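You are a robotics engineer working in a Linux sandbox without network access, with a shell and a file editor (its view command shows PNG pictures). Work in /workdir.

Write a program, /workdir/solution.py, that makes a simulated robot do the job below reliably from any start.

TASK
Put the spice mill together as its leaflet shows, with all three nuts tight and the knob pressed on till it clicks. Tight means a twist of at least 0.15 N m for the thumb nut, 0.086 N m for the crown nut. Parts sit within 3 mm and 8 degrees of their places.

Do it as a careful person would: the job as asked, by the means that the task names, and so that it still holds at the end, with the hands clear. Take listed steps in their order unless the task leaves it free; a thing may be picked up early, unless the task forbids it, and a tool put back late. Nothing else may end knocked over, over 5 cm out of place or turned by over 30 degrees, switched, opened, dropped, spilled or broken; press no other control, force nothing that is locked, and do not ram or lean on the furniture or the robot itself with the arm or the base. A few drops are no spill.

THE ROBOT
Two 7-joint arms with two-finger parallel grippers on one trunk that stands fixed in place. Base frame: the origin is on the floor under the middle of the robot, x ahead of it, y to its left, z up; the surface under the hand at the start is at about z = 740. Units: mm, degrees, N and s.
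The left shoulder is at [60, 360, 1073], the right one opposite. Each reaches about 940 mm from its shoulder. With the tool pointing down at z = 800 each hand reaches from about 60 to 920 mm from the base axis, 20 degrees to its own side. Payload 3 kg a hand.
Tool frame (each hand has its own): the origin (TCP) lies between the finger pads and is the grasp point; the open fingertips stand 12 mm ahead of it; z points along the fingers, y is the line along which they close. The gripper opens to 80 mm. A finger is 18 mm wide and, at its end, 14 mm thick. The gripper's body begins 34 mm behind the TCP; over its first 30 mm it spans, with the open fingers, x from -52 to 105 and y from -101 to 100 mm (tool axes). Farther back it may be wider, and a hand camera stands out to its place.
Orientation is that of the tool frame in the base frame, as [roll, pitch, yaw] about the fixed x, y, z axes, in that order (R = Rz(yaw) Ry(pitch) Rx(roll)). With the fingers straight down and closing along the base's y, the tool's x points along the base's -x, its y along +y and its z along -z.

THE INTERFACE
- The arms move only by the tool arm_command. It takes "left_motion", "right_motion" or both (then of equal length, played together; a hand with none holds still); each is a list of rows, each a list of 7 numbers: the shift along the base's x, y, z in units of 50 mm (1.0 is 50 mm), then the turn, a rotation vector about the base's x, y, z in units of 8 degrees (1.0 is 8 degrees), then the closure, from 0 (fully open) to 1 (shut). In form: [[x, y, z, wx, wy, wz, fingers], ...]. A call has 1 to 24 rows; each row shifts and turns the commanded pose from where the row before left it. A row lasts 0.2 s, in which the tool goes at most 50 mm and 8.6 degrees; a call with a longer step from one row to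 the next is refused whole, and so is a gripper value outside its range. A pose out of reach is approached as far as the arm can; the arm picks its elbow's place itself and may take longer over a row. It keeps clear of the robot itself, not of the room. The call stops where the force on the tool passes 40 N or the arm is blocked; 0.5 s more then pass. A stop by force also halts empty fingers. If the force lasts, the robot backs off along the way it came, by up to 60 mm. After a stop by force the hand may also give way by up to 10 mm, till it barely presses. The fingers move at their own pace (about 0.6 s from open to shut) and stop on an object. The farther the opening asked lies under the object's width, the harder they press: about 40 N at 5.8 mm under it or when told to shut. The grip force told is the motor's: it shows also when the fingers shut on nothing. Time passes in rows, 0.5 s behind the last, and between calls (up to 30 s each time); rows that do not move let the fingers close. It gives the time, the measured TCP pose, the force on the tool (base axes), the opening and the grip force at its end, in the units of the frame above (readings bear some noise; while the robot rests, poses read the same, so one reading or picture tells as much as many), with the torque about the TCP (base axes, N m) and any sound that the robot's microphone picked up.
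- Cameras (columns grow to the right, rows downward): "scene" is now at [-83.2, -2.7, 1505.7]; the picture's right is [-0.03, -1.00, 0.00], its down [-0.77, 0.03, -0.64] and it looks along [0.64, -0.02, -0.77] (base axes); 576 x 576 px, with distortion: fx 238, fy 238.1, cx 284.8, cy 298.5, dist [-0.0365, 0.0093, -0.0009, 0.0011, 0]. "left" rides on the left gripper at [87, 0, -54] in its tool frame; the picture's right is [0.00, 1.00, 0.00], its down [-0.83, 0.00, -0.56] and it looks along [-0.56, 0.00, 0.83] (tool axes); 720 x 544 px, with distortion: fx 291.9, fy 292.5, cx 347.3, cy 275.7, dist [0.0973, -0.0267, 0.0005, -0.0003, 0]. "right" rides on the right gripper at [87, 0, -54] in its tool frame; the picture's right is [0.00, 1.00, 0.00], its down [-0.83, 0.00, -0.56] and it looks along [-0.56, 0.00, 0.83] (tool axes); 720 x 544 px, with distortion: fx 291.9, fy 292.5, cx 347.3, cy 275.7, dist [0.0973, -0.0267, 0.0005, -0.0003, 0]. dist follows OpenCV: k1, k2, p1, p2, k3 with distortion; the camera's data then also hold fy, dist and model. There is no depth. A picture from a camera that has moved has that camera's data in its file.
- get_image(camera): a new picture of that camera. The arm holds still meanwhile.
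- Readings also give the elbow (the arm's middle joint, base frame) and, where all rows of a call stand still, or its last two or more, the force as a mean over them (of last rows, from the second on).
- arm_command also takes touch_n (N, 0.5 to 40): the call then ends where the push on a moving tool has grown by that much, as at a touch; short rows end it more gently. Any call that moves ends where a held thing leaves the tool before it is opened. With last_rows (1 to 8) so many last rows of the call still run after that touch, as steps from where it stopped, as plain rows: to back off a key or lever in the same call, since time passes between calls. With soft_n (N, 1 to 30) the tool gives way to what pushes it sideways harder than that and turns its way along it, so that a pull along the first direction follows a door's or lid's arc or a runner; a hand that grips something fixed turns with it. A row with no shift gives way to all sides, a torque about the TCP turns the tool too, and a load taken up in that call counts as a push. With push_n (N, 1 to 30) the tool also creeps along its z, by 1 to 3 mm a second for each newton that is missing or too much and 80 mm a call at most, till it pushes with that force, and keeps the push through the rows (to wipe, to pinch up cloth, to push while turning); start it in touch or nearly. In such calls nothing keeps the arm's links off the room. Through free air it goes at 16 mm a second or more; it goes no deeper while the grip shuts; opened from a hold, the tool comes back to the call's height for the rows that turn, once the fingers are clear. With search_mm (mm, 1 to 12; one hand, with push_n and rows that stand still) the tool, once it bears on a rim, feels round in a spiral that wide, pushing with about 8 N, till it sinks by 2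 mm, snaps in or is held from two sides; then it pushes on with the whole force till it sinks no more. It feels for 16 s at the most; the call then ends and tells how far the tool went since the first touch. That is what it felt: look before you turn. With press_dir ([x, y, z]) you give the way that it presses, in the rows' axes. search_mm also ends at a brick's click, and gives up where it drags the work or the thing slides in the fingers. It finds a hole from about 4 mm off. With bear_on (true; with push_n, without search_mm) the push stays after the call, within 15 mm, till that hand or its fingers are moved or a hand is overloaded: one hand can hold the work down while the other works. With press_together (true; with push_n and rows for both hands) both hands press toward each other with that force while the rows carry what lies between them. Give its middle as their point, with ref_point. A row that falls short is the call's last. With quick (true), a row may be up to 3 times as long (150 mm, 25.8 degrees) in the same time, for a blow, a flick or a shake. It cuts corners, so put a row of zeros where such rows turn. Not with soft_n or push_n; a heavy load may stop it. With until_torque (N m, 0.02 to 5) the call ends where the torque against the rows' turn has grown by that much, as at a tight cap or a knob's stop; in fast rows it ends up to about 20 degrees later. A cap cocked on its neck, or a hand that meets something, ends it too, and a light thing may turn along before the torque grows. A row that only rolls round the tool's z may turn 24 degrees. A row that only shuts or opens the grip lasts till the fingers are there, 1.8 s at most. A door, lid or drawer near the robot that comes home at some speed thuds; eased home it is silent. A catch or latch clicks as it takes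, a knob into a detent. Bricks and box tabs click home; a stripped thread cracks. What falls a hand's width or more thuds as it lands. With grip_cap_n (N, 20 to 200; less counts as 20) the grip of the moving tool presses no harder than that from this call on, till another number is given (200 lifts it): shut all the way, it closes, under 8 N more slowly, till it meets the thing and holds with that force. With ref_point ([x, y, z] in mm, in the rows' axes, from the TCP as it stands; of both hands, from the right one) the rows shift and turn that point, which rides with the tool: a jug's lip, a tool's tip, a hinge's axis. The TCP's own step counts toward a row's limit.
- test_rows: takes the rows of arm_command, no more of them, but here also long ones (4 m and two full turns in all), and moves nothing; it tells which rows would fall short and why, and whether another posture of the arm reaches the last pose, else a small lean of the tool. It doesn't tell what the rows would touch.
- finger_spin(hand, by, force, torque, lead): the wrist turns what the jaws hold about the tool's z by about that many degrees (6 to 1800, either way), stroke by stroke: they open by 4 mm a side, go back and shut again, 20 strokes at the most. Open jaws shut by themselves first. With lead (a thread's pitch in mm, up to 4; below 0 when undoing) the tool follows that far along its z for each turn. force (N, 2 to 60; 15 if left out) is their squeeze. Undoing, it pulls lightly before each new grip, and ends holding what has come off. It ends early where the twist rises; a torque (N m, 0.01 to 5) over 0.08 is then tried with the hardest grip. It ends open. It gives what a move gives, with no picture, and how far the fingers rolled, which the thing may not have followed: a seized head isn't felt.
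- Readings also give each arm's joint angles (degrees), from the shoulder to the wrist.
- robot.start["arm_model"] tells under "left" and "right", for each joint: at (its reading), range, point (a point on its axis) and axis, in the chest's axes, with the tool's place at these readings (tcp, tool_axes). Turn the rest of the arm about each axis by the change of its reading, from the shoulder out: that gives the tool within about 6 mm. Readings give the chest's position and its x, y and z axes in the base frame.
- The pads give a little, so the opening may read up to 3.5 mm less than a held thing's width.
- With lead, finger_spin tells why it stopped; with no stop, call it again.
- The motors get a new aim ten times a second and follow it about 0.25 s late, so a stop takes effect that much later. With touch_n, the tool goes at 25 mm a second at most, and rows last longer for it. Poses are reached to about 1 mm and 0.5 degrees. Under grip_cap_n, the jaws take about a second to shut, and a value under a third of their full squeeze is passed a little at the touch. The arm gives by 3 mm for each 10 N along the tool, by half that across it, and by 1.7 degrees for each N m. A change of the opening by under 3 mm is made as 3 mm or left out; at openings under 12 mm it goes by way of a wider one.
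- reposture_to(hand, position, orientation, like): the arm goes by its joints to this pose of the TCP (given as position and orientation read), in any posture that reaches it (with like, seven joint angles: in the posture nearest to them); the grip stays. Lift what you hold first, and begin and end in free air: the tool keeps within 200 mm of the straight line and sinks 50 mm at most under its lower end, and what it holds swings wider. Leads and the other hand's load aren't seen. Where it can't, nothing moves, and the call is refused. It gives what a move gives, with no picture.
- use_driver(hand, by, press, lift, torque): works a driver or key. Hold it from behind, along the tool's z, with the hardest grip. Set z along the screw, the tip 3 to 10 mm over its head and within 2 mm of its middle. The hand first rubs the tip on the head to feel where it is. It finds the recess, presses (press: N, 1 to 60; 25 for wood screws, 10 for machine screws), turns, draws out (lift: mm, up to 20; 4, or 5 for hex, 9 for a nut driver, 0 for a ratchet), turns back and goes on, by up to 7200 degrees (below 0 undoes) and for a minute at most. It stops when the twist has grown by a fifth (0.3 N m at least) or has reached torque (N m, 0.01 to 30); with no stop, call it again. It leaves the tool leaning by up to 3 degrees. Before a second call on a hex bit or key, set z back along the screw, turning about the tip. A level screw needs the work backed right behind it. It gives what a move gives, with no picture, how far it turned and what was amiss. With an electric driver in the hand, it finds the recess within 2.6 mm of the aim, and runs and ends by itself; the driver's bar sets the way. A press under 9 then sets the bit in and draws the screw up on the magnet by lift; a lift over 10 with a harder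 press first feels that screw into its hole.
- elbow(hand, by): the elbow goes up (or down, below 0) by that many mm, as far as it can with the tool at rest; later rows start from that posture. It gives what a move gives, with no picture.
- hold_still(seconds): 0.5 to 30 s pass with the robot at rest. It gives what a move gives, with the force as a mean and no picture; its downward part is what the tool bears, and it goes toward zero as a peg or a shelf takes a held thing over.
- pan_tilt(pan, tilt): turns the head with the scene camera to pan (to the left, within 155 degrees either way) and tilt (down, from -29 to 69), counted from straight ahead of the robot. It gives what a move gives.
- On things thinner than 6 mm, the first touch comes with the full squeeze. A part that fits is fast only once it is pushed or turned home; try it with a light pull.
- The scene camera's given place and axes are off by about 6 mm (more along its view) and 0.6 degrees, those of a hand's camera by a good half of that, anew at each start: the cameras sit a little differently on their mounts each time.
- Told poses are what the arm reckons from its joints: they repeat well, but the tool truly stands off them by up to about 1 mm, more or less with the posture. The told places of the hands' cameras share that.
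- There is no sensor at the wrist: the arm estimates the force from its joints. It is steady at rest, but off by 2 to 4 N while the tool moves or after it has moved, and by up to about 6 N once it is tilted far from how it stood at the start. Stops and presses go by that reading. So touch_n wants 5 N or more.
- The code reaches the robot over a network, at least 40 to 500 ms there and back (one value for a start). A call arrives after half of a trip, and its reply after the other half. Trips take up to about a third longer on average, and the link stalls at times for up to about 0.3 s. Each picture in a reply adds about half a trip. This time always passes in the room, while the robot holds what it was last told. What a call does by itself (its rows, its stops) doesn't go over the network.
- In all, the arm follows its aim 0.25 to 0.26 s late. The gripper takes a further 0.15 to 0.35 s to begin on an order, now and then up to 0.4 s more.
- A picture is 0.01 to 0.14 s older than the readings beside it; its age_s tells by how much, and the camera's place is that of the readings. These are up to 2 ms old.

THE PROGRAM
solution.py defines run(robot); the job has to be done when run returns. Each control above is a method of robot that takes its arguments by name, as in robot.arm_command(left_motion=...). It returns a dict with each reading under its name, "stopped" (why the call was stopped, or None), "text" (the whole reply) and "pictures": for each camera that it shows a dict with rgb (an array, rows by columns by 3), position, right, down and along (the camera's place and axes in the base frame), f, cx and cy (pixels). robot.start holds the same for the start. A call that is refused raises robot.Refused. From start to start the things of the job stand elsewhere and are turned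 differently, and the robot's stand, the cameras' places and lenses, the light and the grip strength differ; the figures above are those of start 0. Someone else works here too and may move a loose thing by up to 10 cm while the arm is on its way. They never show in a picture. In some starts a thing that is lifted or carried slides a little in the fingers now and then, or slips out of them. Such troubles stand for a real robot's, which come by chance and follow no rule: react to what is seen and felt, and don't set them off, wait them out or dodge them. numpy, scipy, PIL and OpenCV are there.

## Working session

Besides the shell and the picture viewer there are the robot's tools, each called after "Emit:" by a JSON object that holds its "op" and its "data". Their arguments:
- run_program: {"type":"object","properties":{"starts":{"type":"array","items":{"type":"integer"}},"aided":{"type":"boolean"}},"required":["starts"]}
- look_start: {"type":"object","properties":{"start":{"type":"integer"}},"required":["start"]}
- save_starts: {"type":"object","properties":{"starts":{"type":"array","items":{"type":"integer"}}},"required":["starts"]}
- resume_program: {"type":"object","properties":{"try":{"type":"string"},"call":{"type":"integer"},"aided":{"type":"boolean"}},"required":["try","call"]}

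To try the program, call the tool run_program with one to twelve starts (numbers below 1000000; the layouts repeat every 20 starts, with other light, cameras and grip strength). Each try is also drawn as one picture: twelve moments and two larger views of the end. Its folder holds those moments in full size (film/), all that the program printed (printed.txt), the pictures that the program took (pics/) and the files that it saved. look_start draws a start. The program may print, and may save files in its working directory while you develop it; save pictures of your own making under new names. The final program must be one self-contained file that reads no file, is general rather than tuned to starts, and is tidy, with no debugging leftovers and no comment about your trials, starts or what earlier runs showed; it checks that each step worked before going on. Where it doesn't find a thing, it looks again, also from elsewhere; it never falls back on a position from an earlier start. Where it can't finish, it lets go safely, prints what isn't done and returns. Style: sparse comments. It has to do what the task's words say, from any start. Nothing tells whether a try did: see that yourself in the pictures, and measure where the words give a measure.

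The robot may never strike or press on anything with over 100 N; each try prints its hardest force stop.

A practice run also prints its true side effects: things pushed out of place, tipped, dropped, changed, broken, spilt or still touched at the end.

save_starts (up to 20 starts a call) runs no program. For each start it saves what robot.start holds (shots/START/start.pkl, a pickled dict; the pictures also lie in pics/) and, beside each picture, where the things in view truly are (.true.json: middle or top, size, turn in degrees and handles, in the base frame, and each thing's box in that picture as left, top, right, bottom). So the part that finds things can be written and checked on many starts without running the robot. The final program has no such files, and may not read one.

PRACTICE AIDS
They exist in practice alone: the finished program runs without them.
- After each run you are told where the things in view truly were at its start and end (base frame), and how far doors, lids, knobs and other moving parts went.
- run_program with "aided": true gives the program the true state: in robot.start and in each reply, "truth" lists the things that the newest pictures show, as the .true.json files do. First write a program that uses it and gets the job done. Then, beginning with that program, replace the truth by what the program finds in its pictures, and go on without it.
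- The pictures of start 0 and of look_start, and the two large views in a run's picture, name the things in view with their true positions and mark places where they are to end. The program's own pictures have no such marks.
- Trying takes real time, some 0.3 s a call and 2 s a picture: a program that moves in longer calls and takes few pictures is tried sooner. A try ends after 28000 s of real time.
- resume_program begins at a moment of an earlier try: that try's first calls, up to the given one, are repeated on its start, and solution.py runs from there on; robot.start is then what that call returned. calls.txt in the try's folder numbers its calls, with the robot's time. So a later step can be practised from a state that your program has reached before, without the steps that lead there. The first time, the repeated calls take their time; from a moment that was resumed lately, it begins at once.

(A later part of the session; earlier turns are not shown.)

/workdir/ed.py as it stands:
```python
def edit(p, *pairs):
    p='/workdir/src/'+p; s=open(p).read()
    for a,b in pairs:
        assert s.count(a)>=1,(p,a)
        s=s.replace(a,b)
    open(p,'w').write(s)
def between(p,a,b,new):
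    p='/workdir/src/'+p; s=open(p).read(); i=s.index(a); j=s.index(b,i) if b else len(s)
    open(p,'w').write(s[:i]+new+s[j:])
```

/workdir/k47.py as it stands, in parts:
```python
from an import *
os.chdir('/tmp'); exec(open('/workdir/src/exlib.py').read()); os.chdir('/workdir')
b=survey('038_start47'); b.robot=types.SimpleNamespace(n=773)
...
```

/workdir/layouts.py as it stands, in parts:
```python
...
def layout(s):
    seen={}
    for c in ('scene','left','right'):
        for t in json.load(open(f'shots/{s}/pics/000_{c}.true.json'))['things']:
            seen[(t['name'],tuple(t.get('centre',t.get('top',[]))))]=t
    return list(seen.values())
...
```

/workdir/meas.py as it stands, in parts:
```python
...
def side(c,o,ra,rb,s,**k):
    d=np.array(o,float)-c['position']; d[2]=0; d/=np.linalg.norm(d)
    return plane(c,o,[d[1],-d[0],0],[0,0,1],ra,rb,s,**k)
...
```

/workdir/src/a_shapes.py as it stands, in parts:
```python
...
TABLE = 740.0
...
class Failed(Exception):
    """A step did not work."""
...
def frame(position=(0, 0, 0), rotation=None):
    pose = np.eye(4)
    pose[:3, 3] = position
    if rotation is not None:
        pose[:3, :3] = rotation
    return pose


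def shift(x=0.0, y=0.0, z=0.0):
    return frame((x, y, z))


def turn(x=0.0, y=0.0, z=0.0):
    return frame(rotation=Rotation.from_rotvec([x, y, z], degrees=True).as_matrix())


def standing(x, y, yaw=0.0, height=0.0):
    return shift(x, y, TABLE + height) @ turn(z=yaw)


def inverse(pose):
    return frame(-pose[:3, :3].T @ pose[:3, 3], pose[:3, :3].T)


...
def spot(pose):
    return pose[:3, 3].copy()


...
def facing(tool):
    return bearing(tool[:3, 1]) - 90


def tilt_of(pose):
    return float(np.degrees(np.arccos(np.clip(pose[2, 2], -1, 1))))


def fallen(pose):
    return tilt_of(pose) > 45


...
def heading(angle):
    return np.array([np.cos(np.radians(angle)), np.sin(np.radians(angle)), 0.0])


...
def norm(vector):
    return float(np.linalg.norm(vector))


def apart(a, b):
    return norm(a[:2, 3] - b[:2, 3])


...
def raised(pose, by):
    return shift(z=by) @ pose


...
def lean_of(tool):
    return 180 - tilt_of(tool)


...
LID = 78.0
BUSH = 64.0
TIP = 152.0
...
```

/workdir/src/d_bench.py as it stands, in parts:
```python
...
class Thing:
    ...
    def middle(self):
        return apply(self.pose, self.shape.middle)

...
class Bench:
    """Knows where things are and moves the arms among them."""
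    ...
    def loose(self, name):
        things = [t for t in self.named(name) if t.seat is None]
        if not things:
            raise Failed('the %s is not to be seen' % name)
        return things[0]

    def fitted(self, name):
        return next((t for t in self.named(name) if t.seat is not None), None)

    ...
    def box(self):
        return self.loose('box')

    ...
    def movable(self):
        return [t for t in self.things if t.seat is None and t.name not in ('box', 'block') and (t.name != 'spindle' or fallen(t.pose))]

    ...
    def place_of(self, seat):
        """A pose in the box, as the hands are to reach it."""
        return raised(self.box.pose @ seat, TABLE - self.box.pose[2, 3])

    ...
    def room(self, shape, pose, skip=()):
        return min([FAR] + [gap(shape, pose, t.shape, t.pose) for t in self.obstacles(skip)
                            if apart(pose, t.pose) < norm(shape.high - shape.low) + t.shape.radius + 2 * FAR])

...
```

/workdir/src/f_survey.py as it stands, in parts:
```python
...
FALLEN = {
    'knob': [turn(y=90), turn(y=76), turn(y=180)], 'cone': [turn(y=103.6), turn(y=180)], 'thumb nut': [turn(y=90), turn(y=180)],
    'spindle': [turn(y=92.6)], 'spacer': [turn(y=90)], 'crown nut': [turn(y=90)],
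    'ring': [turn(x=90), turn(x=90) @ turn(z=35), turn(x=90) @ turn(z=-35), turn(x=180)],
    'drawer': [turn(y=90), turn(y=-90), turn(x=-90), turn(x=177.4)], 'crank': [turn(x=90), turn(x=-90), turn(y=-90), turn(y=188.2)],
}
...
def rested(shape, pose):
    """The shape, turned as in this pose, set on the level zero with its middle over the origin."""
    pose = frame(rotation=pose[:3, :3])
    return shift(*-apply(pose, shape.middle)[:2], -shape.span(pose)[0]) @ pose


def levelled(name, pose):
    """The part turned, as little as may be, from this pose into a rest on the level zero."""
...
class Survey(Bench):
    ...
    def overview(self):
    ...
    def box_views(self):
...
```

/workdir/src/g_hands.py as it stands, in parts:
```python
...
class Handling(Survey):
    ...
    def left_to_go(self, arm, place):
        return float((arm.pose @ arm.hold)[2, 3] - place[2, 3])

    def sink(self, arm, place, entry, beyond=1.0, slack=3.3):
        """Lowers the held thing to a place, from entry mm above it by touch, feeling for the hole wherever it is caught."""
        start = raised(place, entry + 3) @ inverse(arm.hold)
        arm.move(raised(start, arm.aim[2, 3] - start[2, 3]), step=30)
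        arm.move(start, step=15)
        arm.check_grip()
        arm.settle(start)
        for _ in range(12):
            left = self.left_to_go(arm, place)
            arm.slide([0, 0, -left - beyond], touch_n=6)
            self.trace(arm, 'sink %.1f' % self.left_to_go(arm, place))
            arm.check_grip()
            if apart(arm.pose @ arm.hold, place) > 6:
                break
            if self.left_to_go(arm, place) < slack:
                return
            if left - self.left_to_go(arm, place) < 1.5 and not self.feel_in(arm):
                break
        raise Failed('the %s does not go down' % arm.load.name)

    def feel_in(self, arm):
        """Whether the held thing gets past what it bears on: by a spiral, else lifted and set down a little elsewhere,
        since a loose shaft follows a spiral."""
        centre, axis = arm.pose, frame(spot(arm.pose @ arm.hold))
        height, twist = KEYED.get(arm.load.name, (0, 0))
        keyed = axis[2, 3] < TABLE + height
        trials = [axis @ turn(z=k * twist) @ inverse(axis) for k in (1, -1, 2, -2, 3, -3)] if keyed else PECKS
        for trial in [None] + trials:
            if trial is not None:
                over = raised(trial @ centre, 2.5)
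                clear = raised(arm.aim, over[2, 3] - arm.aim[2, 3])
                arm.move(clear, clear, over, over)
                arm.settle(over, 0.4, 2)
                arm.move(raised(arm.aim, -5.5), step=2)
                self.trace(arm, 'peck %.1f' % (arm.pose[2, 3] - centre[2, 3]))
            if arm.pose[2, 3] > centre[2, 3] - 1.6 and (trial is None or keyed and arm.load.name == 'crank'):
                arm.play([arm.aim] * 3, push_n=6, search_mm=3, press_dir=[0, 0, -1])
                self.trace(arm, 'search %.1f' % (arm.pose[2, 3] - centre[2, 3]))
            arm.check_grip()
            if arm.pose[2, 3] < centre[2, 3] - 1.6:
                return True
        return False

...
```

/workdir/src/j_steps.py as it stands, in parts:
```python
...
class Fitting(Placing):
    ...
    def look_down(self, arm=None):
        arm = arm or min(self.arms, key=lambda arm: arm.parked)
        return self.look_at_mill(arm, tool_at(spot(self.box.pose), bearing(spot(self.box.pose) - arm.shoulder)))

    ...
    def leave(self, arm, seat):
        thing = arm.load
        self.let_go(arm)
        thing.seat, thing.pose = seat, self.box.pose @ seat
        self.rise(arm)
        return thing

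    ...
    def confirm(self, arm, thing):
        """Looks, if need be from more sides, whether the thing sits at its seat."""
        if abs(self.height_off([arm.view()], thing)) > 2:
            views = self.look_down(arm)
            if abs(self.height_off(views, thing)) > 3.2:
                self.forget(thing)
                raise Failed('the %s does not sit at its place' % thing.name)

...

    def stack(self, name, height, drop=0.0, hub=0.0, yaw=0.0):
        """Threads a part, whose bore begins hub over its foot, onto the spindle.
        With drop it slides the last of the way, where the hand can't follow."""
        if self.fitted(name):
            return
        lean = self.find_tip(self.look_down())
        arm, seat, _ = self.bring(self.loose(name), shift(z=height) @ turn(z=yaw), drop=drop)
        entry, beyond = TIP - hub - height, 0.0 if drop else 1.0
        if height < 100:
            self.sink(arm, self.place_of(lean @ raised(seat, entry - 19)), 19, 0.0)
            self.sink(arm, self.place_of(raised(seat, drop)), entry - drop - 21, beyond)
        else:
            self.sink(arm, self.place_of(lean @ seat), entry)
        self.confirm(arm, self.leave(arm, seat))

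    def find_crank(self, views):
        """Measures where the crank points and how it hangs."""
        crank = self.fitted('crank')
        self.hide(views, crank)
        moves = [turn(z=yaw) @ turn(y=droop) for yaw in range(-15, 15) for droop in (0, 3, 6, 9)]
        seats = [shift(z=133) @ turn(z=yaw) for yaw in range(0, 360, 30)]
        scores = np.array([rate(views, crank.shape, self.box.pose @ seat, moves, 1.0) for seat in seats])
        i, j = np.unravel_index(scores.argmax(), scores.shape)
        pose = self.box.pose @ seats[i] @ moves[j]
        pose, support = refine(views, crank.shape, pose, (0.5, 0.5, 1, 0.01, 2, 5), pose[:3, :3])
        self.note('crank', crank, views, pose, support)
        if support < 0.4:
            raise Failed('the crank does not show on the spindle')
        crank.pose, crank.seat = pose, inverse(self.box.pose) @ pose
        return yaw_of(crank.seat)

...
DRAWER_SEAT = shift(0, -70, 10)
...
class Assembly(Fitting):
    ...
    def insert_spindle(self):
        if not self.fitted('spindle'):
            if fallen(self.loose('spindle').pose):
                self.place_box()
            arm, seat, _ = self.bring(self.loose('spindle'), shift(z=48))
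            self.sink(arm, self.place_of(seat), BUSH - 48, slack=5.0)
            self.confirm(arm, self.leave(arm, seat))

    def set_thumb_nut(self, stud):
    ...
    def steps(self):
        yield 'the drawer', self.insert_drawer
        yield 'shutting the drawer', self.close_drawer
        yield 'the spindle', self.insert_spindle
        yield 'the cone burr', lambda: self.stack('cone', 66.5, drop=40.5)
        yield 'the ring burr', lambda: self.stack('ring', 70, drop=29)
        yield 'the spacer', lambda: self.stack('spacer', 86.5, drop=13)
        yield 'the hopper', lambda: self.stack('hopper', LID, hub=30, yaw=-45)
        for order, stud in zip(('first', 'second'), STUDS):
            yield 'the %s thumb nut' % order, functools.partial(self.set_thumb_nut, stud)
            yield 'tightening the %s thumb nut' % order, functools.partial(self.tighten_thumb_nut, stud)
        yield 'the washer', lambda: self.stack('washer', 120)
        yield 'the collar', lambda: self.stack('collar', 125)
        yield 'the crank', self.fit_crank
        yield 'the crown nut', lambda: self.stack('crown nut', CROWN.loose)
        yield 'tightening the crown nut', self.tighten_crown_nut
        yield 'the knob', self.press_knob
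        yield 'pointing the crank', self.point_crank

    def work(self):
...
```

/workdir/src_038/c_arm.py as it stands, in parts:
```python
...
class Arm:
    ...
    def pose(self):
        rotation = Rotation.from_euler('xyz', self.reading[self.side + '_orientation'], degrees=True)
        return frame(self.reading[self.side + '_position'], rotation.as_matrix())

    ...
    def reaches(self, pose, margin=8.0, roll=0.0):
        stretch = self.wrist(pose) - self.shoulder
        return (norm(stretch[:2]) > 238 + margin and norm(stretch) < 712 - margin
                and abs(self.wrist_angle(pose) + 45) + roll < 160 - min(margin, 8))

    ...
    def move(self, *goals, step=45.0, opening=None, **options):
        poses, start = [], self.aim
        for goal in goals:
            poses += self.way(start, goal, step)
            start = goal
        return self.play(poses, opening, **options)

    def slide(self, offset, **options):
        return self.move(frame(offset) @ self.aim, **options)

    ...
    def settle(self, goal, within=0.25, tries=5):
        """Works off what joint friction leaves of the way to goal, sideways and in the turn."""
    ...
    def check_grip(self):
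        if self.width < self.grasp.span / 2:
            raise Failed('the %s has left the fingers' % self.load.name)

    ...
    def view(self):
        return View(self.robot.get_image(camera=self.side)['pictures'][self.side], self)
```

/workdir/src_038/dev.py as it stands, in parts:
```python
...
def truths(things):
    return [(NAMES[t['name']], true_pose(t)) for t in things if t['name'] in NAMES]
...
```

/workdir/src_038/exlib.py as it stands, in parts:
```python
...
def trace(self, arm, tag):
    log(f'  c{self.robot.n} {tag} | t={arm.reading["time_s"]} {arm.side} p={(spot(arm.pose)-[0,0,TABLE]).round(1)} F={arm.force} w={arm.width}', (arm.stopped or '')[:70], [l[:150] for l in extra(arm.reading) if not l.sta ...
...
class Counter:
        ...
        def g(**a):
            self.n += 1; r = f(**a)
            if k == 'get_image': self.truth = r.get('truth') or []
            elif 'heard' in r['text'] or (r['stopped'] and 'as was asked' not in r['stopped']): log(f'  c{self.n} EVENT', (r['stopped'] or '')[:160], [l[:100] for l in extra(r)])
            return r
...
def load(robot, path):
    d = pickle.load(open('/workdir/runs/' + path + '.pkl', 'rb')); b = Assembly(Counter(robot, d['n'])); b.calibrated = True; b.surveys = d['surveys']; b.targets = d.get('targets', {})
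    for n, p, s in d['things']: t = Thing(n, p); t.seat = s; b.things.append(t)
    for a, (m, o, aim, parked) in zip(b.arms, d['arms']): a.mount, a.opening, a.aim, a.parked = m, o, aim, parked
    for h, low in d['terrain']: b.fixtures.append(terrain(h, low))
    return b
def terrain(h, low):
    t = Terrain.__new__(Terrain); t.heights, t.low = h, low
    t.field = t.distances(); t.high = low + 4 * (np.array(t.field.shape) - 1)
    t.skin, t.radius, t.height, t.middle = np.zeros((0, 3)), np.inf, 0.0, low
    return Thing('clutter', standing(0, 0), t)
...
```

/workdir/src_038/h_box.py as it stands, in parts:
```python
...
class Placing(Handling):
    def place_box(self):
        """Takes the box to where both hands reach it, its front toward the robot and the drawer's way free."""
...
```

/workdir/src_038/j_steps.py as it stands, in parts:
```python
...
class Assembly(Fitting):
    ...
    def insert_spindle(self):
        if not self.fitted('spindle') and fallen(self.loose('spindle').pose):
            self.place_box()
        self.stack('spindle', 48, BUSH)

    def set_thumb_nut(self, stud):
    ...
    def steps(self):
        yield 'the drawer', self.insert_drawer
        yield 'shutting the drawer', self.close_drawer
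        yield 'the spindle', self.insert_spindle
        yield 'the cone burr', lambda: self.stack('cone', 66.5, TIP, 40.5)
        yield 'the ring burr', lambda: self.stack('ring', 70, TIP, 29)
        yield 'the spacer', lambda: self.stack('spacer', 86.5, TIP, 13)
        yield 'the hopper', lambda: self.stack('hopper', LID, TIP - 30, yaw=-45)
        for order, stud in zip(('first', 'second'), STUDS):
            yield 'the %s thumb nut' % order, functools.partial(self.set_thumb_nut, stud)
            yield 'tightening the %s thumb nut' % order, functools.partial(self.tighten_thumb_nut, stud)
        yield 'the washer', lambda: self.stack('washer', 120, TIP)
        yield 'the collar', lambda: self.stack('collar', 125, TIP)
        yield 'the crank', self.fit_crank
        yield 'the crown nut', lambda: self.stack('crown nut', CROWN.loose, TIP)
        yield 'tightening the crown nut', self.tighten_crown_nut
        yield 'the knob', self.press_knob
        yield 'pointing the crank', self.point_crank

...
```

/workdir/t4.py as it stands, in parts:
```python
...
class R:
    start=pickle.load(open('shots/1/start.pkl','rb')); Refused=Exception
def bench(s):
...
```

View /tmp/m.jpg

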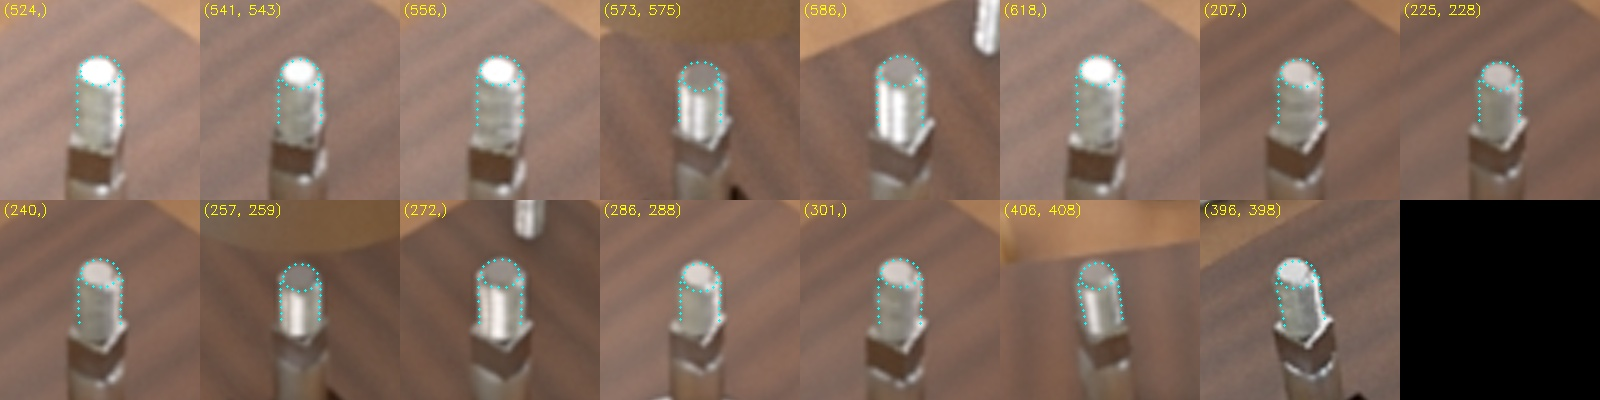

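```bash
cd /workdir && python3 - <<'E'
from ed import *
between('j_steps.py',"    def stack(","    def find_crank(",'''    def stack(self, name, height, entry=TIP, drop=0.0, yaw=0.0):
        """Puts a part on the mill's axis; with drop it slides the last of the way, where the hand can't follow."""
        if not self.fitted(name):
            lean = self.find_tip(self.look_down()) if self.fitted('hopper') else np.eye(4)
            arm, seat, _ = self.bring(self.loose(name), shift(z=height) @ turn(z=yaw), drop=drop)
            self.sink(arm, self.place_of(lean @ raised(seat, drop)), entry - height - drop, 0.0 if drop else 1.0)
            self.confirm(arm, self.leave(arm, seat))

''')
edit('j_steps.py',("self.stack('hopper', LID, hub=30, yaw=-45)","self.stack('hopper', LID, TIP - 30, yaw=-45)"),
("""        if not self.fitted('spindle'):
            if fallen(self.loose('spindle').pose):
                self.place_box()
            arm, seat, _ = self.bring(self.loose('spindle'), shift(z=48))
            self.sink(arm, self.place_of(seat), BUSH - 48, slack=5.0)
            self.confirm(arm, self.leave(arm, seat))
""","""        if not self.fitted('spindle') and fallen(self.loose('spindle').pose):
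            self.place_box()
        self.stack('spindle', 48, BUSH)
"""))
between('g_hands.py',"    def sink(","    def feel_in(",'''    def poise(self, arm, pose):
        """Takes the held thing across and then down to a pose."""
        tool = pose @ inverse(arm.hold)
        arm.move(raised(tool, arm.aim[2, 3] - tool[2, 3]), step=30)
        arm.move(tool, step=15)
        arm.check_grip()
        arm.settle(tool)

    def sink(self, arm, place, entry, beyond=1.0, slack=3.3):
        """Lowers the held thing to a place, from entry mm above it by touch, feeling for the hole wherever it is caught."""
        self.poise(arm, raised(place, entry + 3))
        for _ in range(12):
            before = self.left_to_go(arm, place)
            arm.slide([0, 0, -before - beyond], touch_n=6)
            left = self.left_to_go(arm, place)
            self.trace(arm, 'sink %.1f' % left)
            arm.check_grip()
            if apart(arm.pose @ arm.hold, place) > 6:
                break
            if left < slack:
                return
            if before - left < 1.5:
                if self.has_slid(arm, arm.view()):
                    arm.slide([0, 0, 4])
                    self.poise(arm, raised(place, self.left_to_go(arm, place)))
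                elif not self.feel_in(arm):
                    break
        raise Failed('the %s does not go down' % arm.load.name)

''')
E
cat > t7.py <<'E'
# offline kinematic run of the whole job: t7.py NOISE_SEED FALLEN(0/1) layouts...
from lib import *
import sys, layouts, types, random, traceback
os.chdir('/tmp'); exec(open('/workdir/src/exlib.py').read()); os.chdir('/workdir')
START=pickle.load(open('shots/1/start.pkl','rb'))
class Refused(Exception): pass
class Fake:
    Refused=Refused
    def __init__(s):
        s.start=dict(START); s.r=dict(START); s.r['text']=''; s.r['stopped']=None; s.n=0; s.rows=0; s.truth=[]
        s.p={k:frame(START[k+'_position'],Rotation.from_euler('xyz',START[k+'_orientation'],degrees=True).as_matrix()) for k in ('left','right')}
    def arm_command(s,**a):
        s.n+=1; s.r=dict(s.r); s.r['text']='heard click' if a.get('push_n') else ''
        for k in s.p:
            for row in a.get(k+'_motion',[]):
                s.rows+=1; roll=abs(np.dot(row[3:6],s.p[k][:3,2]))>0.999*norm(row[3:6])
                if norm(row[:3])>1 or norm(row[3:6])*8>(24 if roll else 8.6): raise Refused('step %s'%np.round(row,2))
                s.p[k]=frame(spot(s.p[k])+50*np.array(row[:3]))@turn(*8*np.array(row[3:6]))@frame(rotation=s.p[k][:3,:3])
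                arm=s.b.arms[k=='right']
                if not arm.reaches(s.p[k],-12): s.b.odd.append((k[0],*(spot(s.p[k])).round().astype(int).tolist(),round(facing(s.p[k])),round(lean_of(s.p[k]))))
            s.r[k+'_position']=spot(s.p[k]); s.r[k+'_orientation']=Rotation.from_matrix(s.p[k][:3,:3]).as_euler('xyz',degrees=True)
        return s.r
Arm.width=property(lambda a: min(max(a.opening,getattr(a,'stop',0)),getattr(a,'cap',80)))
Arm.square_elbow=lambda a:None
Arm.view=lambda a:types.SimpleNamespace(arm=a,tool=a.pose,hiders=[])
Arm.torque=property(lambda a:np.array([0,0,0.5*(getattr(a,'strokes',0)>12)]))
_regrip=Arm.regrip
def regrip(a,*k): a.strokes=getattr(a,'strokes',0)+1; a.stop=23; _regrip(a,*k)
Arm.regrip=regrip
def refine(views,shape,pose,*a,**k): return pose,1.0
Bench.note=Bench.trace=Bench.note_step=lambda *a,**k:None
class T(Assembly):
    def measure(s,views,thing,reach=6): return thing.pose@shift(*s.rnd.normal(0,.7,2)),1
    def see_load(s,arm,view): return arm.hold
    def has_slid(s,arm,view): return False
    def face_box(s,v): pass
    def find_tip(s,v): return np.eye(4)
    def find_square(s,v): return s.rnd.uniform(-45,45)
    def find_crank(s,v): s.k+=1; return s.rnd.choice([0.3,4,-4,15]) if s.k%3 else 0.2
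    def drawer_out(s,v,d):
        s.k+=1; out=0 if s.k%2==0 else 46; d.seat=shift(y=-out)@DRAWER_SEAT; d.pose=s.box.pose@d.seat; return out
    def pick(s,t,g): g.arm.stop=g.span-1; s.said.append(f'{t.name[:4]}{g.arm.side[0].upper()}{lean_of(t.pose@inverse(g.hold)):.0f}'.replace('L0','L').replace('R0','R')); return super().pick(t,g)
    def put_down(s,a,*k): s.said[-1]='('+s.said[-1]+')'; super().put_down(a,*k)
    def let_go(s,a): super().let_go(a); a.stop=0
    def wind(s,a,*k): a.strokes=0; super().wind(a,*k); a.stop=0
    def move_box(s,path):
        for a in s.arms: a.cap=18.7; a.stop=0
        s.said.append('BOX'); 
        try: super().move_box(path)
        finally:
            for a in s.arms: a.cap=80
    def survey(s):
        s.overview(); s.box_views()
        for t in s.all:
            if t not in s.things:
                t.pose=shift(*t.middle[:2],TABLE)@levelled(t.name,t.pose); s.things.append(t)
    def knock(s,t):
        spots=[(x,y) for x in range(380,800,10) for y in range(-380,300,10)]
        for _ in range(200):
            x,y=spots[s.rnd.integers(len(spots))]; r=FALLEN.get(t.name,[np.eye(4)]); p=standing(x,y,s.rnd.uniform(0,360))@rested(t.shape,r[s.rnd.integers(len(r))])
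            if s.room(t.shape,p,[t])>2: t.pose=p; s.said.append(f'<{t.name[:4]}{tilt_of(p):.0f}@{x},{y}>'); return
    def bring(s,t,*a,**k):
        if FALL and t not in s.done and s.rnd.random()<.25: s.knock(t)
        s.done.append(t); return super().bring(t,*a,**k)
    def note_trouble(s): s.said.append('!%s[%s]'%(sys.exc_info()[1],'<'.join(f.name for f in traceback.extract_tb(sys.exc_info()[2])[::-1][:4])))
seed,FALL=int(sys.argv[1]),int(sys.argv[2]); say=print; print=lambda *a:b.said.append(a[0][:40]) if not a[0].startswith('Trouble') else None
for L in map(int,sys.argv[3:]):
    r=Fake(); b=r.b=T(r); b.rnd=np.random.default_rng(seed*100+L); b.said=[]; b.odd=[]; b.k=0; b.done=[]; t0=time.time()
    if os.path.exists(f'pics/bench{L+20}.pkl'):
        things,te=pickle.load(open(f'pics/bench{L+20}.pkl','rb')); b.fixtures=[terrain(te['heights'],te['low'])]
    else:
        things=sorted(truths(layouts.layout(L)),key=lambda t:t[0]!='box')
        b.fixtures=[terrain(pickle.load(open(f'pics/ter{L}.pkl','rb')),np.array([260,-600,0.]))] if os.path.exists(f'pics/ter{L}.pkl') else []
    b.things=[Thing(n,p@shift(*b.rnd.normal(0,1,2))) for n,p in things]; b.all=list(b.things)
    if seed:
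        t=b.movable[b.rnd.integers(len(b.movable))]
        for _ in range(30):
            p=frame(b.rnd.uniform(30,100)*heading(b.rnd.uniform(0,360)))@t.pose
            if b.room(t.shape,p,[t])>8 and p[0,3]>340: t.pose=p; break
    b.work()
    said=[k for k,_ in itertools.groupby(b.said)]
    say(L,'T' if b.fixtures else '-',' '.join(x for x in said if FALL or x[0] in '(!BTN'),f'{r.n}c {time.time()-t0:.0f}s',len(b.odd),b.odd[:2],flush=True)
E
ls pics/*.pkl | tr '\n' ' '; (OMP_NUM_THREADS=1 timeout 500 python3 t7.py 0 0 5 13 0 1 2 3 4 6 7 8 > /tmp/a.txt 2>&1 &) ; OMP_NUM_THREADS=1 timeout 500 python3 t7.py 0 0 9 10 11 12 14 15 16 17 18 19; sleep 20; cat /tmp/a.txt
```

```text
pics/bench20.pkl pics/bench21.pkl pics/bench22.pkl pics/bench23.pkl pics/bench24.pkl pics/bench25.pkl pics/bench26.pkl pics/bench27.pkl pics/bench28.pkl pics/bench29.pkl pics/bench30.pkl pics/bench31.pkl pics/bench32.pkl pics/bench33.pkl pics/cands.pkl pics/mount20.pkl pics/mount21.pkl pics/mount22.pkl pics/mount23.pkl pics/mount24.pkl pics/mount25.pkl pics/mount26.pkl pics/mount27.pkl pics/mount28.pkl pics/mount29.pkl pics/mount30.pkl pics/mount31.pkl pics/mount32.pkl pics/mount33.pkl pics/mount_038_start44.pkl pics/mount_038_start45.pkl pics/mount_038_start47.pkl Trouble with the drawer: 'types.SimpleNamespace' object has no attribute 'edges'.
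Trouble with the drawer: 'types.SimpleNamespace' object has no attribute 'edges'.
Trouble with the drawer: 'types.SimpleNamespace' object has no attribute 'edges'.
Trouble with the drawer: 'types.SimpleNamespace' object has no attribute 'edges'.
Trouble with the drawer: 'types.SimpleNamespace' object has no attribute 'edges'.
Trouble with the drawer: 'types.SimpleNamespace' object has no attribute 'edges'.
Not done: the drawer, shutting the drawer, the spindle, the cone burr, the ring burr, the spacer, the hopper, the first thumb nut, tightening the first thumb nut, the second thumb nut, tightening the second thumb nut, the washer, the collar, the crank, the crown nut, tightening the crown nut, the knob, pointing the crank.
9 T !'types.SimpleNamespace' object has no attribute 'edges'[refine<pick<pick<carry] !'types.SimpleNamespace' object has no attribute 'edges'[refine<pick<pick<carry] !'types.SimpleNamespace' object has no attribute 'edges'[refine<pick<pick<carry] !'types.SimpleNamespace' object has no attribute 'edges'[refine<pick<pick<carry] !'types.SimpleNamespace' object has no attribute 'edges'[refine<pick<pick<carry] !'types.SimpleNamespace' object has no attribute 'edges'[refine<pick<pick<carry] 128c 46s 0 []
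Trouble with the drawer: 'types.SimpleNamespace' object has no attribute 'edges'.
Trouble with the drawer: 'types.SimpleNamespace' object has no attribute 'edges'.
Trouble with the drawer: 'types.SimpleNamespace' object has no attribute 'edges'.
Trouble with the drawer: 'types.SimpleNamespace' object has no attribute 'edges'.
Trouble with the drawer: 'types.SimpleNamespace' object has no attribute 'edges'.
Trouble with the drawer: 'types.SimpleNamespace' object has no attribute 'edges'.
Not done: the drawer, shutting the drawer, the spindle, the cone burr, the ring burr, the spacer, the hopper, the first thumb nut, tightening the first thumb nut, the second thumb nut, tightening the second thumb nut, the washer, the collar, the crank, the crown nut, tightening the crown nut, the knob, pointing the crank.
10 T BOX !'types.SimpleNamespace' object has no attribute 'edges'[refine<find_box<move_box<move_box] BOX !'types.SimpleNamespace' object has no attribute 'edges'[refine<find_box<move_box<move_box] BOX !'types.SimpleNamespace' object has no attribute 'edges'[refine<find_box<move_box<move_box] BOX !'types.SimpleNamespace' object has no attribute 'edges'[refine<find_box<move_box<move_box] BOX !'types.SimpleNamespace' object has no attribute 'edges'[refine<find_box<move_box<move_box] BOX !'types.SimpleNamespace' object has no attribute 'edges'[refine<find_box<move_box<move_box] 142c 30s 0 []
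Trouble with the drawer: 'types.SimpleNamespace' object has no attribute 'edges'.
Trouble with the drawer: 'types.SimpleNamespace' object has no attribute 'edges'.
Trouble with the drawer: 'types.SimpleNamespace' object has no attribute 'edges'.
Trouble with the drawer: 'types.SimpleNamespace' object has no attribute 'edges'.
Trouble with the drawer: 'types.SimpleNamespace' object has no attribute 'edges'.
Trouble with the drawer: 'types.SimpleNamespace' object has no attribute 'edges'.
Not done: the drawer, shutting the drawer, the spindle, the cone burr, the ring burr, the spacer, the hopper, the first thumb nut, tightening the first thumb nut, the second thumb nut, tightening the second thumb nut, the washer, the collar, the crank, the crown nut, tightening the crown nut, the knob, pointing the crank.
11 T !'types.SimpleNamespace' object has no attribute 'edges'[refine<pick<pick<carry] !'types.SimpleNamespace' object has no attribute 'edges'[refine<pick<pick<carry] !'types.SimpleNamespace' object has no attribute 'edges'[refine<pick<pick<carry] !'types.SimpleNamespace' object has no attribute 'edges'[refine<pick<pick<carry] !'types.SimpleNamespace' object has no attribute 'edges'[refine<pick<pick<carry] !'types.SimpleNamespace' object has no attribute 'edges'[refine<pick<pick<carry] 129c 103s 0 []
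Trouble with the drawer: 'types.SimpleNamespace' object has no attribute 'edges'.
Trouble with the drawer: 'types.SimpleNamespace' object has no attribute 'edges'.
Trouble with the drawer: 'types.SimpleNamespace' object has no attribute 'edges'.
Trouble with the drawer: 'types.SimpleNamespace' object has no attribute 'edges'.
Trouble with the drawer: 'types.SimpleNamespace' object has no attribute 'edges'.
Trouble with the drawer: 'types.SimpleNamespace' object has no attribute 'edges'.
Not done: the drawer, shutting the drawer, the spindle, the cone burr, the ring burr, the spacer, the hopper, the first thumb nut, tightening the first thumb nut, the second thumb nut, tightening the second thumb nut, the washer, the collar, the crank, the crown nut, tightening the crown nut, the knob, pointing the crank.
12 T BOX !'types.SimpleNamespace' object has no attribute 'edges'[refine<find_box<move_box<move_box] BOX !'types.SimpleNamespace' object has no attribute 'edges'[refine<find_box<move_box<move_box] BOX !'types.SimpleNamespace' object has no attribute 'edges'[refine<find_box<move_box<move_box] BOX !'types.SimpleNamespace' object has no attribute 'edges'[refine<find_box<move_box<move_box] BOX !'types.SimpleNamespace' object has no attribute 'edges'[refine<find_box<move_box<move_box] BOX !'types.SimpleNamespace' object has no attribute 'edges'[refine<find_box<move_box<move_box] 143c 35s 0 []
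Trouble with the drawer: 'types.SimpleNamespace' object has no attribute 'edges'.
Trouble with the drawer: 'types.SimpleNamespace' object has no attribute 'edges'.
Trouble with the drawer: 'types.SimpleNamespace' object has no attribute 'edges'.
Trouble with the drawer: 'types.SimpleNamespace' object has no attribute 'edges'.
Trouble with the drawer: 'types.SimpleNamespace' object has no attribute 'edges'.
Trouble with the drawer: 'types.SimpleNamespace' object has no attribute 'edges'.
Not done: the drawer, shutting the drawer, the spindle, the cone burr, the ring burr, the spacer, the hopper, the first thumb nut, tightening the first thumb nut, the second thumb nut, tightening the second thumb nut, the washer, the collar, the crank, the crown nut, tightening the crown nut, the knob, pointing the crank.
14 - BOX !'types.SimpleNamespace' object has no attribute 'edges'[refine<find_box<move_box<move_box] BOX !'types.SimpleNamespace' object has no attribute 'edges'[refine<find_box<move_box<move_box] BOX !'types.SimpleNamespace' object has no attribute 'edges'[refine<find_box<move_box<move_box] BOX !'types.SimpleNamespace' object has no attribute 'edges'[refine<find_box<move_box<move_box] BOX !'types.SimpleNamespace' object has no attribute 'edges'[refine<find_box<move_box<move_box] BOX !'types.SimpleNamespace' object has no attribute 'edges'[refine<find_box<move_box<move_box] 141c 34s 0 []
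Trouble with the drawer: 'types.SimpleNamespace' object has no attribute 'edges'.
Trouble with the drawer: 'types.SimpleNamespace' object has no attribute 'edges'.
Trouble with the drawer: 'types.SimpleNamespace' object has no attribute 'edges'.
Trouble with the drawer: 'types.SimpleNamespace' object has no attribute 'edges'.
Trouble with the drawer: 'types.SimpleNamespace' object has no attribute 'edges'.
Trouble with the drawer: 'types.SimpleNamespace' object has no attribute 'edges'.
Not done: the drawer, shutting the drawer, the spindle, the cone burr, the ring burr, the spacer, the hopper, the first thumb nut, tightening the first thumb nut, the second thumb nut, tightening the second thumb nut, the washer, the collar, the crank, the crown nut, tightening the crown nut, the knob, pointing the crank.
15 - !'types.SimpleNamespace' object has no attribute 'edges'[refine<pick<pick<carry] !'types.SimpleNamespace' object has no attribute 'edges'[refine<pick<pick<carry] !'types.SimpleNamespace' object has no attribute 'edges'[refine<pick<pick<carry] !'types.SimpleNamespace' object has no attribute 'edges'[refine<pick<pick<carry] !'types.SimpleNamespace' object has no attribute 'edges'[refine<pick<pick<carry] !'types.SimpleNamespace' object has no attribute 'edges'[refine<pick<pick<carry] 129c 40s 0 []
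Trouble with the drawer: 'types.SimpleNamespace' object has no attribute 'edges'.
Trouble with the drawer: 'types.SimpleNamespace' object has no attribute 'edges'.
Trouble with the drawer: 'types.SimpleNamespace' object has no attribute 'edges'.
Trouble with the drawer: 'types.SimpleNamespace' object has no attribute 'edges'.
Trouble with the drawer: 'types.SimpleNamespace' object has no attribute 'edges'.
Trouble with the drawer: 'types.SimpleNamespace' object has no attribute 'edges'.
Not done: the drawer, shutting the drawer, the spindle, the cone burr, the ring burr, the spacer, the hopper, the first thumb nut, tightening the first thumb nut, the second thumb nut, tightening the second thumb nut, the washer, the collar, the crank, the crown nut, tightening the crown nut, the knob, pointing the crank.
16 - BOX !'types.SimpleNamespace' object has no attribute 'edges'[refine<find_box<move_box<move_box] BOX !'types.SimpleNamespace' object has no attribute 'edges'[refine<find_box<move_box<move_box] BOX !'types.SimpleNamespace' object has no attribute 'edges'[refine<find_box<move_box<move_box] BOX !'types.SimpleNamespace' object has no attribute 'edges'[refine<find_box<move_box<move_box] BOX !'types.SimpleNamespace' object has no attribute 'edges'[refine<find_box<move_box<move_box] BOX !'types.SimpleNamespace' object has no attribute 'edges'[refine<find_box<move_box<move_box] 141c 30s 0 []
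Trouble with the drawer: 'types.SimpleNamespace' object has no attribute 'edges'.
Trouble with the drawer: 'types.SimpleNamespace' object has no attribute 'edges'.
Trouble with the drawer: 'types.SimpleNamespace' object has no attribute 'edges'.
Trouble with the drawer: 'types.SimpleNamespace' object has no attribute 'edges'.
Trouble with the drawer: 'types.SimpleNamespace' object has no attribute 'edges'.
Trouble with the drawer: 'types.SimpleNamespace' object has no attribute 'edges'.
Not done: the drawer, shutting the drawer, the spindle, the cone burr, the ring burr, the spacer, the hopper, the first thumb nut, tightening the first thumb nut, the second thumb nut, tightening the second thumb nut, the washer, the collar, the crank, the crown nut, tightening the crown nut, the knob, pointing the crank.
17 - !'types.SimpleNamespace' object has no attribute 'edges'[refine<pick<pick<carry] !'types.SimpleNamespace' object has no attribute 'edges'[refine<pick<pick<carry] !'types.SimpleNamespace' object has no attribute 'edges'[refine<pick<pick<carry] !'types.SimpleNamespace' object has no attribute 'edges'[refine<pick<pick<carry] !'types.SimpleNamespace' object has no attribute 'edges'[refine<pick<pick<carry] !'types.SimpleNamespace' object has no attribute 'edges'[refine<pick<pick<carry] 129c 37s 0 []
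Trouble with the drawer: 'types.SimpleNamespace' object has no attribute 'edges'.
Trouble with the drawer: 'types.SimpleNamespace' object has no attribute 'edges'.
Trouble with the drawer: 'types.SimpleNamespace' object has no attribute 'edges'.
Trouble with the drawer: 'types.SimpleNamespace' object has no attribute 'edges'.
Trouble with the drawer: 'types.SimpleNamespace' object has no attribute 'edges'.
Trouble with the drawer: 'types.SimpleNamespace' object has no attribute 'edges'.
Not done: the drawer, shutting the drawer, the spindle, the cone burr, the ring burr, the spacer, the hopper, the first thumb nut, tightening the first thumb nut, the second thumb nut, tightening the second thumb nut, the washer, the collar, the crank, the crown nut, tightening the crown nut, the knob, pointing the crank.
18 - !'types.SimpleNamespace' object has no attribute 'edges'[refine<pick<pick<carry] !'types.SimpleNamespace' object has no attribute 'edges'[refine<pick<pick<carry] !'types.SimpleNamespace' object has no attribute 'edges'[refine<pick<pick<carry] !'types.SimpleNamespace' object has no attribute 'edges'[refine<pick<pick<carry] !'types.SimpleNamespace' object has no attribute 'edges'[refine<pick<pick<carry] !'types.SimpleNamespace' object has no attribute 'edges'[refine<pick<pick<carry] 129c 36s 0 []
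Trouble with the drawer: 'types.SimpleNamespace' object has no attribute 'edges'.
Trouble with the drawer: 'types.SimpleNamespace' object has no attribute 'edges'.
Trouble with the drawer: 'types.SimpleNamespace' object has no attribute 'edges'.
Trouble with the drawer: 'types.SimpleNamespace' object has no attribute 'edges'.
Trouble with the drawer: 'types.SimpleNamespace' object has no attribute 'edges'.
Trouble with the drawer: 'types.SimpleNamespace' object has no attribute 'edges'.
Not done: the drawer, shutting the drawer, the spindle, the cone burr, the ring burr, the spacer, the hopper, the first thumb nut, tightening the first thumb nut, the second thumb nut, tightening the second thumb nut, the washer, the collar, the crank, the crown nut, tightening the crown nut, the knob, pointing the crank.
19 - BOX !'types.SimpleNamespace' object has no attribute 'edges'[refine<find_box<move_box<move_box] BOX !'types.SimpleNamespace' object has no attribute 'edges'[refine<find_box<move_box<move_box] BOX !'types.SimpleNamespace' object has no attribute 'edges'[refine<find_box<move_box<move_box] BOX !'types.SimpleNamespace' object has no attribute 'edges'[refine<find_box<move_box<move_box] BOX !'types.SimpleNamespace' object has no attribute 'edges'[refine<find_box<move_box<move_box] BOX !'types.SimpleNamespace' object has no attribute 'edges'[refine<find_box<move_box<move_box] 140c 28s 0 []
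Trouble with the drawer: 'types.SimpleNamespace' object has no attribute 'edges'.
Trouble with the drawer: 'types.SimpleNamespace' object has no attribute 'edges'.
Trouble with the drawer: 'types.SimpleNamespace' object has no attribute 'edges'.
Trouble with the drawer: 'types.SimpleNamespace' object has no attribute 'edges'.
Trouble with the drawer: 'types.SimpleNamespace' object has no attribute 'edges'.
Trouble with the drawer: 'types.SimpleNamespace' object has no attribute 'edges'.
Not done: the drawer, shutting the drawer, the spindle, the cone burr, the ring burr, the spacer, the hopper, the first thumb nut, tightening the first thumb nut, the second thumb nut, tightening the second thumb nut, the washer, the collar, the crank, the crown nut, tightening the crown nut, the knob, pointing the crank.
5 T !'types.SimpleNamespace' object has no attribute 'edges'[refine<pick<pick<carry] !'types.SimpleNamespace' object has no attribute 'edges'[refine<pick<pick<carry] !'types.SimpleNamespace' object has no attribute 'edges'[refine<pick<pick<carry] !'types.SimpleNamespace' object has no attribute 'edges'[refine<pick<pick<carry] !'types.SimpleNamespace' object has no attribute 'edges'[refine<pick<pick<carry] !'types.SimpleNamespace' object has no attribute 'edges'[refine<pick<pick<carry] 140c 45s 0 []
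Trouble with the drawer: 'types.SimpleNamespace' object has no attribute 'edges'.
Trouble with the drawer: 'types.SimpleNamespace' object has no attribute 'edges'.
Trouble with the drawer: 'types.SimpleNamespace' object has no attribute 'edges'.
Trouble with the drawer: 'types.SimpleNamespace' object has no attribute 'edges'.
Trouble with the drawer: 'types.SimpleNamespace' object has no attribute 'edges'.
Trouble with the drawer: 'types.SimpleNamespace' object has no attribute 'edges'.
Not done: the drawer, shutting the drawer, the spindle, the cone burr, the ring burr, the spacer, the hopper, the first thumb nut, tightening the first thumb nut, the second thumb nut, tightening the second thumb nut, the washer, the collar, the crank, the crown nut, tightening the crown nut, the knob, pointing the crank.
13 T !'types.SimpleNamespace' object has no attribute 'edges'[refine<pick<pick<carry] !'types.SimpleNamespace' object has no attribute 'edges'[refine<pick<pick<carry] !'types.SimpleNamespace' object has no attribute 'edges'[refine<pick<pick<carry] !'types.SimpleNamespace' object has no attribute 'edges'[refine<pick<pick<carry] !'types.SimpleNamespace' object has no attribute 'edges'[refine<pick<pick<carry] !'types.SimpleNamespace' object has no attribute 'edges'[refine<pick<pick<carry] 129c 31s 0 []
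Trouble with the drawer: 'types.SimpleNamespace' object has no attribute 'edges'.
Trouble with the drawer: 'types.SimpleNamespace' object has no attribute 'edges'.
Trouble with the drawer: 'types.SimpleNamespace' object has no attribute 'edges'.
Trouble with the drawer: 'types.SimpleNamespace' object has no attribute 'edges'.
Trouble with the drawer: 'types.SimpleNamespace' object has no attribute 'edges'.
Trouble with the drawer: 'types.SimpleNamespace' object has no attribute 'edges'.
Not done: the drawer, shutting the drawer, the spindle, the cone burr, the ring burr, the spacer, the hopper, the first thumb nut, tightening the first thumb nut, the second thumb nut, tightening the second thumb nut, the washer, the collar, the crank, the crown nut, tightening the crown nut, the knob, pointing the crank.
0 T BOX !'types.SimpleNamespace' object has no attribute 'edges'[refine<find_box<move_box<move_box] BOX !'types.SimpleNamespace' object has no attribute 'edges'[refine<find_box<move_box<move_box] BOX !'types.SimpleNamespace' object has no attribute 'edges'[refine<find_box<move_box<move_box] BOX !'types.SimpleNamespace' object has no attribute 'edges'[refine<find_box<move_box<move_box] BOX !'types.SimpleNamespace' object has no attribute 'edges'[refine<find_box<move_box<move_box] BOX !'types.SimpleNamespace' object has no attribute 'edges'[refine<find_box<move_box<move_box] 141c 31s 0 []
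Trouble with the drawer: 'types.SimpleNamespace' object has no attribute 'edges'.
Trouble with the drawer: 'types.SimpleNamespace' object has no attribute 'edges'.
Trouble with the drawer: 'types.SimpleNamespace' object has no attribute 'edges'.
Trouble with the drawer: 'types.SimpleNamespace' object has no attribute 'edges'.
Trouble with the drawer: 'types.SimpleNamespace' object has no attribute 'edges'.
Trouble with the drawer: 'types.SimpleNamespace' object has no attribute 'edges'.
Not done: the drawer, shutting the drawer, the spindle, the cone burr, the ring burr, the spacer, the hopper, the first thumb nut, tightening the first thumb nut, the second thumb nut, tightening the second thumb nut, the washer, the collar, the crank, the crown nut, tightening the crown nut, the knob, pointing the crank.
1 T !'types.SimpleNamespace' object has no attribute 'edges'[refine<pick<pick<fetch] !'types.SimpleNamespace' object has no attribute 'edges'[refine<pick<pick<fetch] !'types.SimpleNamespace' object has no attribute 'edges'[refine<pick<pick<fetch] !'types.SimpleNamespace' object has no attribute 'edges'[refine<pick<pick<fetch] !'types.SimpleNamespace' object has no attribute 'edges'[refine<pick<pick<fetch] !'types.SimpleNamespace' object has no attribute 'edges'[refine<pick<pick<fetch] 129c 31s 0 []
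Trouble with the drawer: 'types.SimpleNamespace' object has no attribute 'edges'.
Trouble with the drawer: 'types.SimpleNamespace' object has no attribute 'edges'.
Trouble with the drawer: 'types.SimpleNamespace' object has no attribute 'edges'.
Trouble with the drawer: 'types.SimpleNamespace' object has no attribute 'edges'.
Trouble with the drawer: 'types.SimpleNamespace' object has no attribute 'edges'.
Trouble with the drawer: 'types.SimpleNamespace' object has no attribute 'edges'.
Not done: the drawer, shutting the drawer, the spindle, the cone burr, the ring burr, the spacer, the hopper, the first thumb nut, tightening the first thumb nut, the second thumb nut, tightening the second thumb nut, the washer, the collar, the crank, the crown nut, tightening the crown nut, the knob, pointing the crank.
2 T !'types.SimpleNamespace' object has no attribute 'edges'[refine<pick<pick<carry] !'types.SimpleNamespace' object has no attribute 'edges'[refine<pick<pick<carry] !'types.SimpleNamespace' object has no attribute 'edges'[refine<pick<pick<carry] !'types.SimpleNamespace' object has no attribute 'edges'[refine<pick<pick<carry] !'types.SimpleNamespace' object has no attribute 'edges'[refine<pick<pick<carry] !'types.SimpleNamespace' object has no attribute 'edges'[refine<pick<pick<carry] 132c 34s 0 []
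Trouble with the drawer: 'types.SimpleNamespace' object has no attribute 'edges'.
Trouble with the drawer: 'types.SimpleNamespace' object has no attribute 'edges'.
Trouble with the drawer: 'types.SimpleNamespace' object has no attribute 'edges'.
Trouble with the drawer: 'types.SimpleNamespace' object has no attribute 'edges'.
Trouble with the drawer: 'types.SimpleNamespace' object has no attribute 'edges'.
Trouble with the drawer: 'types.SimpleNamespace' object has no attribute 'edges'.
Not done: the drawer, shutting the drawer, the spindle, the cone burr, the ring burr, the spacer, the hopper, the first thumb nut, tightening the first thumb nut, the second thumb nut, tightening the second thumb nut, the washer, the collar, the crank, the crown nut, tightening the crown nut, the knob, pointing the crank.
3 T BOX !'types.SimpleNamespace' object has no attribute 'edges'[refine<find_box<move_box<move_box] BOX !'types.SimpleNamespace' object has no attribute 'edges'[refine<find_box<move_box<move_box] BOX !'types.SimpleNamespace' object has no attribute 'edges'[refine<find_box<move_box<move_box] BOX !'types.SimpleNamespace' object has no attribute 'edges'[refine<find_box<move_box<move_box] BOX !'types.SimpleNamespace' object has no attribute 'edges'[refine<find_box<move_box<move_box] BOX !'types.SimpleNamespace' object has no attribute 'edges'[refine<find_box<move_box<move_box] 140c 31s 0 []
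Trouble with the drawer: 'types.SimpleNamespace' object has no attribute 'edges'.
Trouble with the drawer: 'types.SimpleNamespace' object has no attribute 'edges'.
Trouble with the drawer: 'types.SimpleNamespace' object has no attribute 'edges'.
Trouble with the drawer: 'types.SimpleNamespace' object has no attribute 'edges'.
Trouble with the drawer: 'types.SimpleNamespace' object has no attribute 'edges'.
Trouble with the drawer: 'types.SimpleNamespace' object has no attribute 'edges'.
Not done: the drawer, shutting the drawer, the spindle, the cone burr, the ring burr, the spacer, the hopper, the first thumb nut, tightening the first thumb nut, the second thumb nut, tightening the second thumb nut, the washer, the collar, the crank, the crown nut, tightening the crown nut, the knob, pointing the crank.
4 T BOX !'types.SimpleNamespace' object has no attribute 'edges'[refine<find_box<move_box<move_box] BOX !'types.SimpleNamespace' object has no attribute 'edges'[refine<find_box<move_box<move_box] BOX !'types.SimpleNamespace' object has no attribute 'edges'[refine<find_box<move_box<move_box] BOX !'types.SimpleNamespace' object has no attribute 'edges'[refine<find_box<move_box<move_box] BOX !'types.SimpleNamespace' object has no attribute 'edges'[refine<find_box<move_box<move_box] BOX !'types.SimpleNamespace' object has no attribute 'edges'[refine<find_box<move_box<move_box] 143c 31s 0 []
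Trouble with the drawer: 'types.SimpleNamespace' object has no attribute 'edges'.
Trouble with the drawer: 'types.SimpleNamespace' object has no attribute 'edges'.
Trouble with the drawer: 'types.SimpleNamespace' object has no attribute 'edges'.
Trouble with the drawer: 'types.SimpleNamespace' object has no attribute 'edges'.
Trouble with the drawer: 'types.SimpleNamespace' object has no attribute 'edges'.
Trouble with the drawer: 'types.SimpleNamespace' object has no attribute 'edges'.
Not done: the drawer, shutting the drawer, the spindle, the cone burr, the ring burr, the spacer, the hopper, the first thumb nut, tightening the first thumb nut, the second thumb nut, tightening the second thumb nut, the washer, the collar, the crank, the crown nut, tightening the crown nut, the knob, pointing the crank.
6 T !'types.SimpleNamespace' object has no attribute 'edges'[refine<pick<pick<carry] !'types.SimpleNamespace' object has no attribute 'edges'[refine<pick<pick<carry] !'types.SimpleNamespace' object has no attribute 'edges'[refine<pick<pick<carry] !'types.SimpleNamespace' object has no attribute 'edges'[refine<pick<pick<carry] !'types.SimpleNamespace' object has no attribute 'edges'[refine<pick<pick<carry] !'types.SimpleNamespace' object has no attribute 'edges'[refine<pick<pick<carry] 128c 92s 0 []
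Trouble with the drawer: 'types.SimpleNamespace' object has no attribute 'edges'.
Trouble with the drawer: 'types.SimpleNamespace' object has no attribute 'edges'.
Trouble with the drawer: 'types.SimpleNamespace' object has no attribute 'edges'.
Trouble with the drawer: 'types.SimpleNamespace' object has no attribute 'edges'.
Trouble with the drawer: 'types.SimpleNamespace' object has no attribute 'edges'.
Trouble with the drawer: 'types.SimpleNamespace' object has no attribute 'edges'.
Not done: the drawer, shutting the drawer, the spindle, the cone burr, the ring burr, the spacer, the hopper, the first thumb nut, tightening the first thumb nut, the second thumb nut, tightening the second thumb nut, the washer, the collar, the crank, the crown nut, tightening the crown nut, the knob, pointing the crank.
7 T BOX !'types.SimpleNamespace' object has no attribute 'edges'[refine<find_box<move_box<move_box] BOX !'types.SimpleNamespace' object has no attribute 'edges'[refine<find_box<move_box<move_box] BOX !'types.SimpleNamespace' object has no attribute 'edges'[refine<find_box<move_box<move_box] BOX !'types.SimpleNamespace' object has no attribute 'edges'[refine<find_box<move_box<move_box] BOX !'types.SimpleNamespace' object has no attribute 'edges'[refine<find_box<move_box<move_box] BOX !'types.SimpleNamespace' object has no attribute 'edges'[refine<find_box<move_box<move_box] 142c 32s 0 []
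Trouble with the drawer: 'types.SimpleNamespace' object has no attribute 'edges'.
Trouble with the drawer: 'types.SimpleNamespace' object has no attribute 'edges'.
Trouble with the drawer: 'types.SimpleNamespace' object has no attribute 'edges'.
Trouble with the drawer: 'types.SimpleNamespace' object has no attribute 'edges'.
Trouble with the drawer: 'types.SimpleNamespace' object has no attribute 'edges'.
Trouble with the drawer: 'types.SimpleNamespace' object has no attribute 'edges'.
Not done: the drawer, shutting the drawer, the spindle, the cone burr, the ring burr, the spacer, the hopper, the first thumb nut, tightening the first thumb nut, the second thumb nut, tightening the second thumb nut, the washer, the collar, the crank, the crown nut, tightening the crown nut, the knob, pointing the crank.
8 T BOX !'types.SimpleNamespace' object has no attribute 'edges'[refine<find_box<move_box<move_box] BOX !'types.SimpleNamespace' object has no attribute 'edges'[refine<find_box<move_box<move_box] BOX !'types.SimpleNamespace' object has no attribute 'edges'[refine<find_box<move_box<move_box] BOX !'types.SimpleNamespace' object has no attribute 'edges'[refine<find_box<move_box<move_box] BOX !'types.SimpleNamespace' object has no attribute 'edges'[refine<find_box<move_box<move_box] BOX !'types.SimpleNamespace' object has no attribute 'edges'[refine<find_box<move_box<move_box] 140c 32s 0 []
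```

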